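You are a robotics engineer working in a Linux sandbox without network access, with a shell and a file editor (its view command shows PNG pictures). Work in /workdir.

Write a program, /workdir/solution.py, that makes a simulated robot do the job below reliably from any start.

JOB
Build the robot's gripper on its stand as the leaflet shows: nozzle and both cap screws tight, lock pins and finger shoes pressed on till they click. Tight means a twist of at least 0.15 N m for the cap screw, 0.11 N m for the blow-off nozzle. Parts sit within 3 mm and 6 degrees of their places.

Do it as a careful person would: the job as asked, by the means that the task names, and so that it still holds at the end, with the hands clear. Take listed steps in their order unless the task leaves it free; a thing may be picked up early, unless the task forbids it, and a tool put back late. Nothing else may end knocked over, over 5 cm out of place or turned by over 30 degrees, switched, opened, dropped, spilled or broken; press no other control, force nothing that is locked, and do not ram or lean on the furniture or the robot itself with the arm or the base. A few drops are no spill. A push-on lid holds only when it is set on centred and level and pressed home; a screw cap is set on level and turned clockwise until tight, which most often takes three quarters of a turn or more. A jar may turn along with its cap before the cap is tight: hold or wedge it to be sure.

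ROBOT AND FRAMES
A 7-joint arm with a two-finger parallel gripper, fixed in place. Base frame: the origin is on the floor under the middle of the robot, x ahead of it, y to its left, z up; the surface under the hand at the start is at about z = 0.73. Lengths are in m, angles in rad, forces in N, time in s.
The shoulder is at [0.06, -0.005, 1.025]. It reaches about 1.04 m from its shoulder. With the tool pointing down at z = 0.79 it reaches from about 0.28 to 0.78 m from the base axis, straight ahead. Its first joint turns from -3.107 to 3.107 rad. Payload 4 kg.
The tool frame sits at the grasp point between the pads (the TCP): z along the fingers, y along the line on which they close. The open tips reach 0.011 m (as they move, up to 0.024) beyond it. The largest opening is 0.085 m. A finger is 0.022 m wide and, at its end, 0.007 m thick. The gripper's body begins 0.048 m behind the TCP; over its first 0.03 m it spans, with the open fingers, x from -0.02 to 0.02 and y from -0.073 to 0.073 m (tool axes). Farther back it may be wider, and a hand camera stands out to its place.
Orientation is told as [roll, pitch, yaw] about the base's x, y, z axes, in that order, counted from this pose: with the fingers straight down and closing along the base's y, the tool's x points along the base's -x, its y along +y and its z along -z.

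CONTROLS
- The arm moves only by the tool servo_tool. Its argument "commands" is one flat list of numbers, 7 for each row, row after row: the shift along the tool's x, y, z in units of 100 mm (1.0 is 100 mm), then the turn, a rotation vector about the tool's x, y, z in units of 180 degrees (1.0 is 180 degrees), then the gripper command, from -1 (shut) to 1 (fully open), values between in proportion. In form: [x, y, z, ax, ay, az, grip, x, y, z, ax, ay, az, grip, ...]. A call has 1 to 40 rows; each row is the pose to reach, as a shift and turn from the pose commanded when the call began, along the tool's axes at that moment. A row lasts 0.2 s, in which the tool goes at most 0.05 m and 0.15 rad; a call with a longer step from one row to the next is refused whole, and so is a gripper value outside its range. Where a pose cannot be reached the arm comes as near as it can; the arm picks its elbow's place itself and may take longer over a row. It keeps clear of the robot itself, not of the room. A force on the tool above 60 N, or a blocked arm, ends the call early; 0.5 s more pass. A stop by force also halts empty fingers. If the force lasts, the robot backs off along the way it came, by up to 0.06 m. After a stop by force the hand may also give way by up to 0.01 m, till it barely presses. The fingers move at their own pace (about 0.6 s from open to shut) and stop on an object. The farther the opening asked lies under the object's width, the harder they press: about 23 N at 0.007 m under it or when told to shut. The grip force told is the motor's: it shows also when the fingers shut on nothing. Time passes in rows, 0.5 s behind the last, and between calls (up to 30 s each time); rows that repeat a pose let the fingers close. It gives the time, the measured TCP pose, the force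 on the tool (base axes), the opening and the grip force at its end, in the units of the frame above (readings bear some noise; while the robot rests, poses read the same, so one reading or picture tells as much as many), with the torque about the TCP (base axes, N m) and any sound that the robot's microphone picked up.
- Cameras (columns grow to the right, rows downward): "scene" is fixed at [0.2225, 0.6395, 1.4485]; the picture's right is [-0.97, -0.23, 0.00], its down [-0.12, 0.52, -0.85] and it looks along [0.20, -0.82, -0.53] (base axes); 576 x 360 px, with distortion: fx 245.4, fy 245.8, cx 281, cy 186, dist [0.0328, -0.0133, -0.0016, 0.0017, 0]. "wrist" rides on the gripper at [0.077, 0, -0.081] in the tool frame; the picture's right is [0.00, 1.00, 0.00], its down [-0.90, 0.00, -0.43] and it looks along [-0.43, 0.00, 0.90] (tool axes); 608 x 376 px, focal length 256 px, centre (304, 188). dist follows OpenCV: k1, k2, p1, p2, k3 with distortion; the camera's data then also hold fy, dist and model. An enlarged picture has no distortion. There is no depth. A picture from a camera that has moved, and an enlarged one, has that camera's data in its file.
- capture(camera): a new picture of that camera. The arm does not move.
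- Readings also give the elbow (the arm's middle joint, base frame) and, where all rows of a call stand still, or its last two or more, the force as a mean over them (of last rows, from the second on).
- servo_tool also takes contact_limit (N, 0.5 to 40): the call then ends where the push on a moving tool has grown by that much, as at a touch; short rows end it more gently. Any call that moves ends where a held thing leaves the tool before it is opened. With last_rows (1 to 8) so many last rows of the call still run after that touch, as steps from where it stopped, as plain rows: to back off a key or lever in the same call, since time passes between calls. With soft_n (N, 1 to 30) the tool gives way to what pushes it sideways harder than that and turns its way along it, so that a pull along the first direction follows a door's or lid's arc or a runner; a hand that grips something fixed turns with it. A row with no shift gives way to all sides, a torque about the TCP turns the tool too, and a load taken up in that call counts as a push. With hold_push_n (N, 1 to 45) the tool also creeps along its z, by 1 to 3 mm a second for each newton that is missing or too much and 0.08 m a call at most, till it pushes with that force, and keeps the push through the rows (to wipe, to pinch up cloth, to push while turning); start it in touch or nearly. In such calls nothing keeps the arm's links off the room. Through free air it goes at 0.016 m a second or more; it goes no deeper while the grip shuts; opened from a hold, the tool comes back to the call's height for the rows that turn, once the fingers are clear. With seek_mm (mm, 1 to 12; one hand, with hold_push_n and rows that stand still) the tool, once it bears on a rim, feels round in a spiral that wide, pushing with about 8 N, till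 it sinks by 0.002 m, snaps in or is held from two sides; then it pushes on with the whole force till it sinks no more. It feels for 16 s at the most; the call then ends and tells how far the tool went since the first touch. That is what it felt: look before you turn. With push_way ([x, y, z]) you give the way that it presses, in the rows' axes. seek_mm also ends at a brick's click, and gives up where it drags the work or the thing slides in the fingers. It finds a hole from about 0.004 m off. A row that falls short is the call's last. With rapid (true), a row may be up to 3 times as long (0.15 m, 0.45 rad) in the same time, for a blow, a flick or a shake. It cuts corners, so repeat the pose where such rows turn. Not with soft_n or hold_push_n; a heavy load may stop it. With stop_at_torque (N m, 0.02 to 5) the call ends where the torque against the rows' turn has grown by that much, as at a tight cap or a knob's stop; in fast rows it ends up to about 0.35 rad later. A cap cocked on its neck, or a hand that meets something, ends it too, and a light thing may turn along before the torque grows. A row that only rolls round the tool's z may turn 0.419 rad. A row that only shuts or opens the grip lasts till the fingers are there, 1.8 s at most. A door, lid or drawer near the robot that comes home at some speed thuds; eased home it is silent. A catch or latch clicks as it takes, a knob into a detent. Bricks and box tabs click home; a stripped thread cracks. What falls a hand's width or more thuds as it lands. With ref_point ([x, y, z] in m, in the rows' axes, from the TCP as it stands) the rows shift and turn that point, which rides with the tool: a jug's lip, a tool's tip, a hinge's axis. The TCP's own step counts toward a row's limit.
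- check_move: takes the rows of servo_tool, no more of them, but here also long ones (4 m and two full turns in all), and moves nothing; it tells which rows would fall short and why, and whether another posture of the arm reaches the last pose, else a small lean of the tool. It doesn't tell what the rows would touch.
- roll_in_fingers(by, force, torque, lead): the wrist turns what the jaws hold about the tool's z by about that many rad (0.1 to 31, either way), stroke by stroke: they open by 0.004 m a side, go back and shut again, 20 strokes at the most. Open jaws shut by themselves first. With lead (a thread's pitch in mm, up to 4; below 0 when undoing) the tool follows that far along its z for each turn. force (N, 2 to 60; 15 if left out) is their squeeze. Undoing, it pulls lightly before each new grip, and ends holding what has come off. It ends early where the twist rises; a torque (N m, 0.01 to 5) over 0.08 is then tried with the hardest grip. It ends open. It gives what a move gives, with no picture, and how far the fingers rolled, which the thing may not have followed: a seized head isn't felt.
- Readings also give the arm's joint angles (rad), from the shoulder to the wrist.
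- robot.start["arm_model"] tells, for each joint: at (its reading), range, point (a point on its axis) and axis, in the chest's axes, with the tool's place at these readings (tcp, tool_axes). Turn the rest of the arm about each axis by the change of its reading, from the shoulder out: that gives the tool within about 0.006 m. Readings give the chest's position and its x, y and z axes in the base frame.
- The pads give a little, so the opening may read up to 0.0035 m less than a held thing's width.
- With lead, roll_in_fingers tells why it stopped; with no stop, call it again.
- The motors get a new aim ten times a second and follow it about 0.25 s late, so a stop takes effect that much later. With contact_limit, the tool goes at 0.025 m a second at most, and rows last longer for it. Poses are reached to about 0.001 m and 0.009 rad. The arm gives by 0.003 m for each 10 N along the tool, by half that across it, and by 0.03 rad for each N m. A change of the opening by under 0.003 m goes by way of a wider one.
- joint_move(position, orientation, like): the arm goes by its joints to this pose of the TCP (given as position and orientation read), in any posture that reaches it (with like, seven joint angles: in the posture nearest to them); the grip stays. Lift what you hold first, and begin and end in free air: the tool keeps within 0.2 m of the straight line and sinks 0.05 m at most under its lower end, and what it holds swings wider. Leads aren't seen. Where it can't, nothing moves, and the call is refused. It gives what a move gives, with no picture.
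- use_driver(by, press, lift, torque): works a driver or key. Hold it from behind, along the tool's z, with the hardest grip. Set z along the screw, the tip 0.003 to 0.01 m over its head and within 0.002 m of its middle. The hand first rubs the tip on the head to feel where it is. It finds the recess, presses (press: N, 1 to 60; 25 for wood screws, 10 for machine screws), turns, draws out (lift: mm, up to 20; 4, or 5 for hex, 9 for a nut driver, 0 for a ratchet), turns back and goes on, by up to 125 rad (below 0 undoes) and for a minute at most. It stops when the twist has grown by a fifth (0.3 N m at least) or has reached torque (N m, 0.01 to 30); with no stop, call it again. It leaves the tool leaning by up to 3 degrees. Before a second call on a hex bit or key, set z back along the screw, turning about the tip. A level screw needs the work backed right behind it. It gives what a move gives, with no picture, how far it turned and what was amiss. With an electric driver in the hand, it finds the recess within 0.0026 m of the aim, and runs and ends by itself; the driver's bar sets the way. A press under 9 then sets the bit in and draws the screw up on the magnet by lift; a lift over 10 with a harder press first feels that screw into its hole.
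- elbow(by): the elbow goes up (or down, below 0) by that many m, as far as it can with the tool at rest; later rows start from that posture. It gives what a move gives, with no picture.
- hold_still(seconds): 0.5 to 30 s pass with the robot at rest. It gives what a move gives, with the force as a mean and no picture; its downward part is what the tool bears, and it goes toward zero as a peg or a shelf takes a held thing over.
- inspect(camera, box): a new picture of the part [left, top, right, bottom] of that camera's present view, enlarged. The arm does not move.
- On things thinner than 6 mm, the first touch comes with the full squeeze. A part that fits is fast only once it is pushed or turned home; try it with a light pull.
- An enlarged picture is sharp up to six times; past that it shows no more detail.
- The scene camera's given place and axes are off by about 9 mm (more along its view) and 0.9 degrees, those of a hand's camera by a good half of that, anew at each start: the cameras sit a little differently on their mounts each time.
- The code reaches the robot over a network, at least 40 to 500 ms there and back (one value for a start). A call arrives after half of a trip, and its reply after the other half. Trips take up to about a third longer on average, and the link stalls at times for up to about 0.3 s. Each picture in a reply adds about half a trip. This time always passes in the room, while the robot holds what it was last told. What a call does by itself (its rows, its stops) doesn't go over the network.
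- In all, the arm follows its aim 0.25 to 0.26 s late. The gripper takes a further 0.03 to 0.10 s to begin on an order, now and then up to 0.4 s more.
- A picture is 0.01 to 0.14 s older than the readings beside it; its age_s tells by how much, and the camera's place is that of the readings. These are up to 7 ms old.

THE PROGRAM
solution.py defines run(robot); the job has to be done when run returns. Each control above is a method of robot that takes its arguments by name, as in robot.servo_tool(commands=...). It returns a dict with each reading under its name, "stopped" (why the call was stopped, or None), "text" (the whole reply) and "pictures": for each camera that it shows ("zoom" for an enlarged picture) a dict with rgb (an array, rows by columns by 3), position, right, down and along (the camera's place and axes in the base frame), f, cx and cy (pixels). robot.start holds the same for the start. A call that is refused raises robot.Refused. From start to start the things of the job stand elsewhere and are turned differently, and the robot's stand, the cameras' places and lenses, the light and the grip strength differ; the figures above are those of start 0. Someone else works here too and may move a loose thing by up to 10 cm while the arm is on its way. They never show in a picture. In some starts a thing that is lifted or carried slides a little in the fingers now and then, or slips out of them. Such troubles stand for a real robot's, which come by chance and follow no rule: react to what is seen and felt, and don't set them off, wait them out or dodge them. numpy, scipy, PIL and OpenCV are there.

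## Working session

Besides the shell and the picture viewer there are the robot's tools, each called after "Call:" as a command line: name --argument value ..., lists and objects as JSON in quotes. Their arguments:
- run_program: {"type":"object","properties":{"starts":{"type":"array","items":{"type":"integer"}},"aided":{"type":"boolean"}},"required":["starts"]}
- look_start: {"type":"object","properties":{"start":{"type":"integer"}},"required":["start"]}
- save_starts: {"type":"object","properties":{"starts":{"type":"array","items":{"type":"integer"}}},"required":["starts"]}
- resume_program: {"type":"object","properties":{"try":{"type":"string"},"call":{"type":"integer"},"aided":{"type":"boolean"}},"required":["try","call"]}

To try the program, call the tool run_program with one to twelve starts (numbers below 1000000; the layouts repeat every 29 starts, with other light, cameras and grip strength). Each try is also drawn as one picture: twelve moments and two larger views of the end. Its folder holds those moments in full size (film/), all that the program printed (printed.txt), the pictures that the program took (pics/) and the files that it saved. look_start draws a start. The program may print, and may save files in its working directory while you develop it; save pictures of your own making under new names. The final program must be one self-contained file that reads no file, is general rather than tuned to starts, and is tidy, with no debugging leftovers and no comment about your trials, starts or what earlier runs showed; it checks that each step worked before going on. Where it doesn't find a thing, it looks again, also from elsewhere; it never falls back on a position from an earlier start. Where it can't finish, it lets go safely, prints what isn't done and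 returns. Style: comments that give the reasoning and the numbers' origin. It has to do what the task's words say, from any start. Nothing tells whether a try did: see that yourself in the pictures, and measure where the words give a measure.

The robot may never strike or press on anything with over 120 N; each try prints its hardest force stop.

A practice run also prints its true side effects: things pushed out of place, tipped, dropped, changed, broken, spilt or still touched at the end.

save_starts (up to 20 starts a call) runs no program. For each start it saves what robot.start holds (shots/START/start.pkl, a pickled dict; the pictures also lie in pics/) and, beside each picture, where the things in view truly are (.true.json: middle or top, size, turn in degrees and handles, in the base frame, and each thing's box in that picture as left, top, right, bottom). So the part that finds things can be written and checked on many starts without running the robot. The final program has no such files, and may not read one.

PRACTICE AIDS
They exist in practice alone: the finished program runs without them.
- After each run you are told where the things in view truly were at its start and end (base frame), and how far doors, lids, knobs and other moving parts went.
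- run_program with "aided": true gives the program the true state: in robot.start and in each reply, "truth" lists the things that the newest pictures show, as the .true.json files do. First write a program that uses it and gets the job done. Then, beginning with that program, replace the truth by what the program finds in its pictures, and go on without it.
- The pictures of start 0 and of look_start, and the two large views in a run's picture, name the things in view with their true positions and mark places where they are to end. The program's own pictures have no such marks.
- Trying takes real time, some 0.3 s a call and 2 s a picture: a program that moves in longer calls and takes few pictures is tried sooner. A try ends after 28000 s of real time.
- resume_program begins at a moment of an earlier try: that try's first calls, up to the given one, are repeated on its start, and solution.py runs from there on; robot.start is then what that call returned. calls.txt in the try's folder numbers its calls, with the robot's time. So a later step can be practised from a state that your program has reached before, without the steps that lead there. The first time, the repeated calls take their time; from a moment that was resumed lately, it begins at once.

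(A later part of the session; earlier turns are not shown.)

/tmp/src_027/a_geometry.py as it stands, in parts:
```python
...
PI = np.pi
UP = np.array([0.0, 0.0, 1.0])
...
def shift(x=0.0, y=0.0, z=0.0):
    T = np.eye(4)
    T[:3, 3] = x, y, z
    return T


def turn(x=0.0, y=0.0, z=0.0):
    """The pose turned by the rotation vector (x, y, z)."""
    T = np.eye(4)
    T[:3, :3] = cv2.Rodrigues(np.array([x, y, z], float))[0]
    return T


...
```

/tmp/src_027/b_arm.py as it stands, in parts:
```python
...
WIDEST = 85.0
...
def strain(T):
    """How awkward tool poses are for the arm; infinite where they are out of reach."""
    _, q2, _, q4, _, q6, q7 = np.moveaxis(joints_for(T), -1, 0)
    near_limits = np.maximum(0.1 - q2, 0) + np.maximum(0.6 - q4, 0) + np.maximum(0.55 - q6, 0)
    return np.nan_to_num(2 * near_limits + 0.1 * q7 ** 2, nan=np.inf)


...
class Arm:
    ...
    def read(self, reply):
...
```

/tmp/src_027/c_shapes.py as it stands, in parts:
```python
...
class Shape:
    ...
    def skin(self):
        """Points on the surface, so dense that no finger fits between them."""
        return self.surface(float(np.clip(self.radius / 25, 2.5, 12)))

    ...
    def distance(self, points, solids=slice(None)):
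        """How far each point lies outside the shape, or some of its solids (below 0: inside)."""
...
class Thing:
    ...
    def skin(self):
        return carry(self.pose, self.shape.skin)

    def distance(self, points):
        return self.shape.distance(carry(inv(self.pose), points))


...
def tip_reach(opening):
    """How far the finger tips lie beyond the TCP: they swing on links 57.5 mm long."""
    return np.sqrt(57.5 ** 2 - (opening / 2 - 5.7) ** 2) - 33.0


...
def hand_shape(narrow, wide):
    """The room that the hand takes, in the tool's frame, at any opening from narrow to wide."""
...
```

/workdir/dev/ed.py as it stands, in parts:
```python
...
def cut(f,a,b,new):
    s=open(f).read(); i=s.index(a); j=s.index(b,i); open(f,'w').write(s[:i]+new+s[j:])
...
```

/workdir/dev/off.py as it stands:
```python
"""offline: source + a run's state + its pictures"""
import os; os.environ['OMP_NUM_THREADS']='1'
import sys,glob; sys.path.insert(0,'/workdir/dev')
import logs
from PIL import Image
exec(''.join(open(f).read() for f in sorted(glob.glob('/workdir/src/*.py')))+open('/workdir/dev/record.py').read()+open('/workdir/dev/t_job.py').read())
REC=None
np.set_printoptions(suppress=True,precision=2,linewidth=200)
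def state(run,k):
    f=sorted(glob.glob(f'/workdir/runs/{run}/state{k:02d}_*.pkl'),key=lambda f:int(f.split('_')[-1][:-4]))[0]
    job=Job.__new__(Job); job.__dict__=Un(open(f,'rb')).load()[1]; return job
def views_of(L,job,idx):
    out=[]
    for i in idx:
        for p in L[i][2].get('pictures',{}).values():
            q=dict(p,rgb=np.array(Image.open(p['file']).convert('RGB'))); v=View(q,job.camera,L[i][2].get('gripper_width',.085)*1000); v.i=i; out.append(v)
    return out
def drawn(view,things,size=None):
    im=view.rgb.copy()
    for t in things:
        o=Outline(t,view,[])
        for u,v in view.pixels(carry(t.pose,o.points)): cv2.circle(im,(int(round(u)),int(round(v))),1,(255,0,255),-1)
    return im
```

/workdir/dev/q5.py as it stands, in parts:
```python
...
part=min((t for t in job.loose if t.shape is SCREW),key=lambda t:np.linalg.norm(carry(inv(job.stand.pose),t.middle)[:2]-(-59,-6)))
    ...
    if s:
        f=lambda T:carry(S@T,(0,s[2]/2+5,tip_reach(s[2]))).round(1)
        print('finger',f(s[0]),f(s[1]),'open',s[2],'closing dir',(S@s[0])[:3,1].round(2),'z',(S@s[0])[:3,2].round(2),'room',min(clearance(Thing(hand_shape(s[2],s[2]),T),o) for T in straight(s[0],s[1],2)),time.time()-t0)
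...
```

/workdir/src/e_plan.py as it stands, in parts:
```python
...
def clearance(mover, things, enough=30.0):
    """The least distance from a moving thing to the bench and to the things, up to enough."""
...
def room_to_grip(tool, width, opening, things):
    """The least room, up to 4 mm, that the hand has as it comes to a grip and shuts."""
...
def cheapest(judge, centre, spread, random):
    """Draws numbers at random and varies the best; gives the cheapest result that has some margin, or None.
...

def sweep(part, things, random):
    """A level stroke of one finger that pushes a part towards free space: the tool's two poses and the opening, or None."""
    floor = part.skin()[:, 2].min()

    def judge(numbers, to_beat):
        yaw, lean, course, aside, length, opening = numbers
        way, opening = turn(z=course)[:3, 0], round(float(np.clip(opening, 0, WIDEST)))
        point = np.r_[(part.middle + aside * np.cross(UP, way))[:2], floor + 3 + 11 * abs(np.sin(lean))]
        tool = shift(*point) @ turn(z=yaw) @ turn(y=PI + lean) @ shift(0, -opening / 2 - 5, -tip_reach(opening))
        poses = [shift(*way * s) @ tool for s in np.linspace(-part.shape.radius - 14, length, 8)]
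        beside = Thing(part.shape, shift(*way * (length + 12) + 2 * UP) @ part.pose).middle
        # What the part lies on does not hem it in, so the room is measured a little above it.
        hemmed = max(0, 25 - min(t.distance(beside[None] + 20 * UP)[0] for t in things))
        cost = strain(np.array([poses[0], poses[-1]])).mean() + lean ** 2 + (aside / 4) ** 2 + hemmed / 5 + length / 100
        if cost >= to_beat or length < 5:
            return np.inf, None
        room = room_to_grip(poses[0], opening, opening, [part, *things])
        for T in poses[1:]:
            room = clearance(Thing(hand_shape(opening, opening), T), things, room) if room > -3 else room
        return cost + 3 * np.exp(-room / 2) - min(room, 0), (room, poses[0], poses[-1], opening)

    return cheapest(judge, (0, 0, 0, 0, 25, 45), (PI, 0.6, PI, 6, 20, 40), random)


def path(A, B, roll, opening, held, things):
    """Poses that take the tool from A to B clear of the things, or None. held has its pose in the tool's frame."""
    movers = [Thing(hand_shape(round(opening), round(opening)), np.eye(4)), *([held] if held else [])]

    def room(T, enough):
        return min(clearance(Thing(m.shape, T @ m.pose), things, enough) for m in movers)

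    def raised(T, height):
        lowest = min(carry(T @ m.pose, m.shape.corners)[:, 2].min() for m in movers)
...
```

```bash
cd /workdir; cat src/c_shapes.py
```

```text
# ---------------------------------------------------------------- the things

# Materials. Steel shows as BRIGHT where it faces up, as DIM on a standing rod, as SHEEN on a
# lying one, and else as MIRROR, which may look like anything round it.
(MAT, SLATE, CREAM, PAPER, BLACK, BRIGHT, MIRROR, DIM, SHEEN, HOLE, BLUE, RED, ORANGE, YELLOW, BRASS, GREEN,
 STEEL, HAND) = range(18)
VAGUE = (MIRROR, DIM, SHEEN)


def box(x0, x1, y0, y1, z0, z1, material):
    return (x0 + x1) / 2, (y0 + y1) / 2, abs(x1 - x0) / 2, abs(y1 - y0) / 2, z0, z1, 0, material


def rod(x, y, radius, z0, z1, material):
    return x, y, radius, radius, z0, z1, 1, material


def bevelled(solid, size):
    """Solids that together have the outline of this one with its edges cut."""
    x, y, hx, hy, z0, z1, is_round, material = solid
    widths = [(hx, hy)] if is_round else [(hx, hy - size), (hx - size, hy)]
    return ([(x, y, a, b, z0 + size, z1 - size, is_round, material) for a, b in widths]
            + [(x, y, hx - size, hy - size, z0, z1, is_round, material)])


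class Shape:
    """A rigid thing made of boxes and upright rods, with round marks (holes) on its faces."""

    def __init__(self, name, solids, marks=()):
        self.name = name
        self.solids = np.array(solids, float)
        self.marks = np.array(marks, float).reshape(-1, 5)              # x, y, z, radius, material
        x, y, hx, hy, z0, z1 = self.solids[:, :6].T
        self.low, self.high = np.c_[x - hx, y - hy, z0], np.c_[x + hx, y + hy, z1]
        self.round = self.solids[:, 6] > 0
        self.middle = (self.low.min(0) + self.high.max(0)) / 2
        self.radius = np.linalg.norm(self.high.max(0) - self.middle)
        self.spins = bool(self.round.all() and not self.solids[:, :2].any())

    @staticmethod
    def rim(solid, spacing):
        """Points round a solid's outline, and the outline's direction at each."""
        x, y, hx, hy, _, _, is_round = solid[:7]
        if is_round:
            a = np.linspace(0, 2 * PI, max(12, int(2 * PI * hx / spacing)), endpoint=False)
            return np.c_[x + hx * np.cos(a), y + hx * np.sin(a)], np.c_[-np.sin(a), np.cos(a)]
        corners = np.array([x, y]) + np.array([[-1, -1], [1, -1], [1, 1], [-1, 1], [-1, -1]]) * (hx, hy)
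        sides = [np.linspace(a, b, max(2, int(np.linalg.norm(b - a) / spacing)), endpoint=False)
                 for a, b in zip(corners, corners[1:])]
        return np.vstack(sides), np.vstack([unit(s[1] - s[0]) + 0 * s for s in sides])

    def corners(self):
        rims = [(self.rim(solid, 1e3)[0], z) for solid in self.solids for z in solid[4:6]]
        return np.vstack([np.c_[rim, np.full(len(rim), z)] for rim, z in rims])

    def skin(self):
        """Points on the surface, so dense that no finger fits between them."""
        return self.surface(float(np.clip(self.radius / 25, 2.5, 12)))

    def surface(self, spacing):
        points = []
        for solid in self.solids:
            x, y, hx, hy, z0, z1, is_round = solid[:7]
            rim = self.rim(solid, spacing)[0]
            cap = np.mgrid[-hx:hx:1.6 * spacing, -hy:hy:1.6 * spacing].reshape(2, -1).T
            cap = (cap[np.hypot(*cap.T) < hx] if is_round else cap) + (x, y)
            layers = [(rim, z) for z in np.linspace(z0, z1, 2 + int((z1 - z0) / (1.6 * spacing)))]
            points += [np.c_[p, np.full(len(p), z)] for p, z in layers + [(cap, z0), (cap, z1)]]
        points = np.vstack(points)
        return points[self.distance(points) > -0.01]

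    def edges(self):
        """Points and directions along the edges that are the same from every side."""
        spacing = float(np.clip(self.radius / 14, 1.0, 5))
        points, ways = [], []
        circles = [rod(x, y, r, z, z, material) for x, y, z, r, material in self.marks]
        for solid in [*self.solids, *circles]:
            rim, way = self.rim(solid, spacing)
            corner = np.zeros(len(rim), bool) if solid[6] else (way != np.roll(way, 1, 0)).any(1)
            for z in {solid[4], solid[5]}:
                points.append(np.c_[rim, np.full(len(rim), z)][~corner])
                ways.append(np.c_[way, np.zeros(len(way))][~corner])
            for z in np.arange(solid[4] + spacing, solid[5] - spacing / 2, spacing):
                points.append(np.c_[rim, np.full(len(rim), z)][corner])
                ways.append(np.tile(UP, (corner.sum(), 1)))
        return np.vstack(points), np.vstack(ways)

    def flanks(self, eye):
        """Points and directions along the two sides of each rod as it is seen from eye."""
        points = [np.zeros((0, 3))]
        for x, y, r, _, z0, z1 in self.solids[self.round, :6]:
            towards = np.arctan2(eye[1] - y, eye[0] - x)
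            spread = np.arccos(min(1.0, r / (np.hypot(eye[0] - x, eye[1] - y) + 1e-9)))
            z = np.arange(z0 + 1, z1 - 0.5, float(np.clip(self.radius / 14, 1.0, 5)))
            points += [np.c_[np.tile((x + r * np.cos(a), y + r * np.sin(a)), (len(z), 1)), z]
                       for a in (towards - spread, towards + spread)]
        points = np.vstack(points)
        return points, np.tile(UP, (len(points), 1))

    def distance(self, points, solids=slice(None)):
        """How far each point lies outside the shape, or some of its solids (below 0: inside)."""
        low, high, is_round = self.low[solids], self.high[solids], self.round[solids]
        offset, half = points[:, None] - (low + high) / 2, (high - low) / 2
        out = np.abs(offset) - half
        if is_round.any():
            out[:, is_round, 0] = np.hypot(*offset[:, is_round, :2].T).T - half[is_round, 0]
            out[:, is_round, 1] = -1e3
        return (np.sqrt((np.maximum(out, 0) ** 2).sum(2)) + np.minimum(out.max(2), 0)).min(1)

    def nearest(self, points, enough):
        """The least distance of the points, up to enough. Boxes round both sort out what is far."""
        solids = np.ones(len(self.solids), bool)
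        for _ in range(2):
            low, high = self.low[solids].min(0) - enough, self.high[solids].max(0) + enough
            points = points[((points > low) & (points < high)).all(1)]
            if not len(points):
                return enough
            solids = ((self.low < points.max(0) + enough) & (self.high > points.min(0) - enough)).all(1)
            if not solids.any():
                return enough
        return min(enough, self.distance(points, solids).min())

    def hit(self, eye, rays, up):
        """For unit rays from eye: the length to the first hit (inf for none) and the material there."""
        rays = np.where(np.abs(rays) < 1e-9, 1e-9, rays)
        a, b = (self.low - eye) / rays[:, None], (self.high - eye) / rays[:, None]
        enter, leave = np.minimum(a, b), np.maximum(a, b)
        if self.round.any():
            offset, flat = eye[:2] - self.solids[self.round, :2], (rays[:, :2] ** 2).sum(1)[:, None]
            half = -(rays[:, :2] @ offset.T) / flat
            square = half ** 2 - ((offset ** 2).sum(1) - self.solids[self.round, 2] ** 2) / flat
            root = np.where(square > 0, np.sqrt(np.abs(square)), -1.0)
            enter[:, self.round, :2], leave[:, self.round, :2] = (half - root)[..., None], (half + root)[..., None]
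        length = enter.max(2)
        length[(length > leave.min(2)) | (length < 0)] = np.inf
        each, first = np.arange(len(rays)), length.argmin(1)
        length, face = length[each, first], enter[each, first].argmax(1)
        points = eye + rays * np.minimum(length, 1e4)[:, None]
        rise = -np.sign(rays[each, face]) * up[face]
        curved = self.round[first] & (face < 2)
        rise[curved] = unit(points[curved, :2] - self.solids[first[curved], :2]) @ up[:2]
        material = self.solids[first, 7].astype(int)
        material = np.select([material != STEEL, rise > 0.9, ~curved], [material, BRIGHT, MIRROR],
                             DIM if abs(up[2]) > 0.8 else SHEEN)
        for x, y, z, r, paint in self.marks:
            material[(np.hypot(points[:, 0] - x, points[:, 1] - y) < r) & (np.abs(points[:, 2] - z) < 0.1)] = paint
        return length, material


def both(make):
    """The solids that make(side) gives for the left and for the right side."""
    return make(-1) + make(1)


# Sizes as measured in close pictures. Each origin lies in the middle of the foot; x runs along
# the stand towards the nozzle. The stand's origin lies under its flange, the plate's in its big hole.
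STAND = Shape("stand",
              [box(-89, 119, -54, 54, 0, 10, SLATE), rod(0, 0, 40, 10, 40, STEEL), rod(0, 0, 9.6, 40, 50, STEEL),
               rod(-24, 0, 3, 40, 48, STEEL), box(-18, 48, -51.5, -42, 10, 10.1, MIRROR)]         # the last is lettering
              + both(lambda s: [rod(x, 18 * s, 7, 10, 40, STEEL) for x in (-68, 97.5)]),
              [(35 * np.cos(a), 35 * np.sin(a), 40, 2.6, HOLE) for a in np.radians([60, 90, 120, 240, 270, 300])]
              + both(lambda s: [(x, 45 * s, 10, 4.2, HOLE) for x in (-80.5, 110)]))
# The tray's holes for each kind of part: their places, their radius and how deep the part sinks in.
TRAY_HOLES = {"lock pin": ([(-66, 0), (-22, 0)], 4.1, 18), "jaw sensor": ([(22, 0), (66, 0)], 7.1, 14),
              "dowel": ([(-66, -48), (-22, -48)], 6.1, 10), "cap screw": ([(22, -48), (66, -48)], 4.5, 11),
              "nozzle": ([(66, 48)], 5.5, 11)}
TRAY = Shape("tray", [box(-97.2, 97.2, -77.8, 77.8, 0, 28, CREAM)],
             [(x, y, 28, r, HOLE) for holes, r, _ in TRAY_HOLES.values() for x, y in holes]
             + both(lambda s: [(x, 70.2 * s, 28, 3.6, HOLE) for x in (-90.2, 90.2)]))
HOLDER = Shape("key holder", [box(-28, 28, -22, 22, 0, 34, CREAM)],
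               [(0, 0, 34, 4.6, HOLE)] + both(lambda s: [(x, 14.5 * s, 34, 3.4, HOLE) for x in (-20, 20)]))
LEAFLET = Shape("leaflet", [box(-210, 210, 0, 12, 0, 297, PAPER)])
KEY = Shape("hex key", [rod(0, 0, 3.2, 0, 84, STEEL), rod(0, 0, 5.2, 84, 94, GREEN), rod(0, 0, 6.6, 94, 104, GREEN),
                        *bevelled(box(-36, 36, -9, 9, 104, 124, GREEN), 3)])
PLATE = Shape("adapter plate", [box(-80.5, 112.5, -27, 27, 0, 14, BLUE)],
              [(0, 0, 14, 10.5, HOLE), (0, 0, 0, 10.5, HOLE), (-24, 0, 14, 3.7, HOLE), (97.5, 0, 14, 5.4, HOLE)]
              + both(lambda s: [(38 * s, -11, 14, 5.6, HOLE), (66 * s, 0, 14, 4, HOLE)]))
BODY = Shape("gripper body",
             [box(-52, 52, -22, 22, 0, 39, STEEL), box(-14, 14, -9, 9, 39, 40.5, BLACK)]
             + both(lambda s: [box(52 * s, 78 * s, -13.5, 13.5, 0, 8, STEEL), rod(21 * s, 0, 3, 46, 53, STEEL),
                               box(14 * s, 52 * s, -15.5, 15.5, 39, 46, BLACK),
                               box(14 * s, 52 * s, 12.5, 15.5, 46, 50, BLACK),
                               box(14 * s, 52 * s, -15.5, -12.5, 46, 50, BLACK),
                               box(13 * s, 35 * s, -44, -22, 8, 26, BLACK)]),
             both(lambda s: [(66 * s, 0, 8, 4.6, HOLE), (42 * s, 0, 46, 3.8, HOLE)]))
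FINGER = Shape("finger", [box(-19, 19, -12, 12, 0, 12, STEEL), box(-19, -7, -12, 12, 12, 44, STEEL),
                          box(-17, -9, -8, 8, 44, 56, STEEL)], [(9, 0, 12, 4, HOLE)])
DOWEL = Shape("dowel", bevelled(rod(0, 0, 5, 0, 26, STEEL), 1), [(0, 0, z, 5, DIM) for z in (1, 25)])
SCREW = Shape("cap screw", [rod(0, 0, 3.7, 0, 18, BLACK), rod(0, 0, 6.5, 18, 26, BLACK)])
NOZZLE = Shape("nozzle", [rod(0, 0, 4.7, 0, 11, BRASS), *bevelled(rod(0, 0, 10, 11, 65, BRASS), 1.2)]
               + [rod(0, 0, 5.4 - 0.9 * k, 65 + 4.5 * k, 69.5 + 4.5 * k, BRASS) for k in range(4)])
SENSOR = Shape("jaw sensor", [rod(0, 0, 5.7, 0, 14, MIRROR), rod(0, 0, 8.6, 14, 17, MIRROR),
                              *bevelled(rod(0, 0, 7, 17, 43, YELLOW), 1.2)])
PIN = Shape("lock pin", [rod(0, 0, 3, 0, 18, STEEL), *bevelled(rod(0, 0, 8, 18, 35, RED), 1.2)])
SHOE = Shape("finger shoe", bevelled(box(-8, 8, -12, 12, 0, 19, ORANGE), 1))


class Thing:
    def __init__(self, shape, pose, placed=False):
        self.shape, self.pose, self.belief, self.placed = shape, pose, 1.0, placed

    @property
    def upright(self):
        return self.pose[2, 2] > 0.95

    @property
    def middle(self):
        return carry(self.pose, self.shape.middle)

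    def skin(self):
        return carry(self.pose, self.shape.skin)

    def distance(self, points):
        return self.shape.distance(carry(inv(self.pose), points))


def cast(things, eye, rays):
    """What unit rays from eye meet first: the length, the material and the thing's index (-1: none)."""
    length, material, owner = np.full(len(rays), np.inf), np.full(len(rays), MAT), np.full(len(rays), -1)
    for index, thing in enumerate(things):
        offset = thing.middle - eye
        near = np.flatnonzero(offset @ offset - (rays @ offset) ** 2 < thing.shape.radius ** 2)
        if len(near):
            R = thing.pose[:3, :3]
            hit, paint = thing.shape.hit((eye - thing.pose[:3, 3]) @ R, rays[near] @ R, R[2])
            first = hit < length[near]
            length[near[first]], material[near[first]], owner[near[first]] = hit[first], paint[first], index
    return length, material, owner


def tip_reach(opening):
    """How far the finger tips lie beyond the TCP: they swing on links 57.5 mm long."""
    return np.sqrt(57.5 ** 2 - (opening / 2 - 5.7) ** 2) - 33.0


@functools.lru_cache(None)
def hand_shape(narrow, wide):
    """The room that the hand takes, in the tool's frame, at any opening from narrow to wide."""
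    inner, outer, tip = narrow / 2, wide / 2, tip_reach(narrow)
    return Shape("hand", both(lambda s: [
        box(-11, 11, s * inner, s * (outer + 7.5), tip - 40, tip, HAND),                 # pad
        box(-11, 11, s * inner, s * (outer + 13.5), tip - 40, tip - 4, HAND),            # its bracket
        box(-13.5, 13.5, s * (inner + 3), s * (outer + 19), tip - 50, tip - 20, HAND),
        box(-13.5, 13.5, s * (inner + 3), s * (outer + 32), tip - 60, tip - 34, HAND),   # knuckle
        box(-20, 20, s * inner, s * (outer + 20), tip - 80, tip - 42, HAND)])            # inner link
        + [box(-20, 20, -73, 73, -110, -48, HAND), box(-56, -30, -20, 20, -130, -70, HAND),       # body
           box(30, 100, -15, 15, -125, -75, HAND), box(30, 82, -47, 47, -170, -132, HAND),        # camera
           rod(0, 0, 43, -260, -66, HAND), rod(0, 0, 52, -360, -260, HAND)])                      # wrist
```

```bash
cd /workdir; cat > /tmp/e.py <<'EOF'
exec(open('/workdir/dev/ed.py').read())
cut(E,'def sweep(part','def path(','''def sweep(part, things, random):
    """A level stroke of one finger that pushes a part towards free space: the tool's two poses and the opening, or None."""
    floor = part.skin()[:, 2].min()

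    def judge(numbers, to_beat):
        course, side, lean, aside, length, opening = numbers
        way, opening = turn(z=course)[:3, 0], int(np.clip(opening, 0, WIDEST))
        point = np.r_[(part.middle + aside * np.cross(UP, way))[:2], floor + 4 + 11 * abs(np.sin(lean))]
        # The finger goes edge first, in which way it is thinnest.
        tool = shift(*point) @ turn(z=course + PI * (side > 0)) @ turn(y=PI + lean) @ shift(0, -opening / 2 - 4, -tip_reach(opening))
        poses = [shift(*way * s) @ tool for s in np.linspace(-part.shape.radius - 14, length, 6)]
        # What the part lies on does not hem it in, so its room is measured a little above it.
        hemmed = 25 - min(t.distance([part.middle + way * (length + 11 + part.shape.radius) + 20 * UP])[0] for t in things)
        cost = strain(np.array(poses)).mean() + lean ** 2 + (aside / 4) ** 2 + max(hemmed, 0) / 5 + abs(length) / 100
        if cost >= to_beat or length < -5:
            return np.inf, None
        hand = hand_shape(opening, opening)
        rooms = np.array([clearance(Thing(hand, T), things, 4) for T in poses[1:]]
                         + [room_to_grip(poses[0], opening, opening, [part, *things])])
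        return cost + np.logaddexp(0, 1 - rooms).sum(), (rooms.min(), poses[0], poses[-1], opening)

    return cheapest(judge, (0, 0, 0, 0, 15, 45), (PI, 1, 0.15, 5, 20, 40), random)


''')
EOF
python3 /tmp/e.py; cat dev/ed.py; sed -i 's/s\[2\]\/2+5/s[2]\/2+4/' dev/q5.py; time python3 dev/q5.py
```

```text
def sub(f,a,b,n=1):
    s=open(f).read(); assert s.count(a)>=1,(f,a); assert n!=1 or s.count(a)==1,(f,a,s.count(a)); open(f,'w').write(s.replace(a,b))
def cut(f,a,b,new):
    s=open(f).read(); i=s.index(a); j=s.index(b,i); open(f,'w').write(s[:i]+new+s[j:])
A,C,V,E,F,G=('/workdir/src/'+n+'.py' for n in ('b_arm','c_shapes','d_vision','e_plan','f_hand','g_job'))
T='/workdir/dev/t_job.py'
[-59.02  -6.56   5.34] 0.6712578116344101
True 0.8626311103445579 [-53.36  -0.48  16.04] [[ -0.66  -0.73   0.18]
 [-44.83   9.06  13.73]]
[('stand', array([15.,  0., 25.])), ('nozzle', array([-174.,   38.,   59.])), ('jaw sensor', array([-42., -89.,  22.])), ('jaw sensor', array([-108.,   15.,   22.])), ('lock pin', array([-5., 95., 18.]))]
None 10.581837892532349
finger [-56.   29.4  14.1] [-55.7 -32.1  14.1] open 20 closing dir [1. 0. 0.] z [-0.  0. -1.] room 0.8638394579925688 60.433287143707275
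finger [-55.7  29.5  14.1] [-56.  -20.1  14.1] open 58 closing dir [ 1.   -0.01  0.  ] z [-0. -0. -1.] room 0.8738020612537198 57.05899357795715
finger [-56.1 -30.4  15.7] [-55.5  48.8  15.7] open 20 closing dir [ 1.   -0.01  0.  ] z [-0.   -0.14 -0.99] room 0.8358010109906857 60.15200734138489
finger [-56.4 -30.3  15.4] [-55.1  33.8  15.4] open 60 closing dir [ 1.   -0.02  0.  ] z [-0.   -0.12 -0.99] room 0.766477793062478 62.59825038909912
real	4m14.658s
user	4m14.323s
sys	0m0.216s
```

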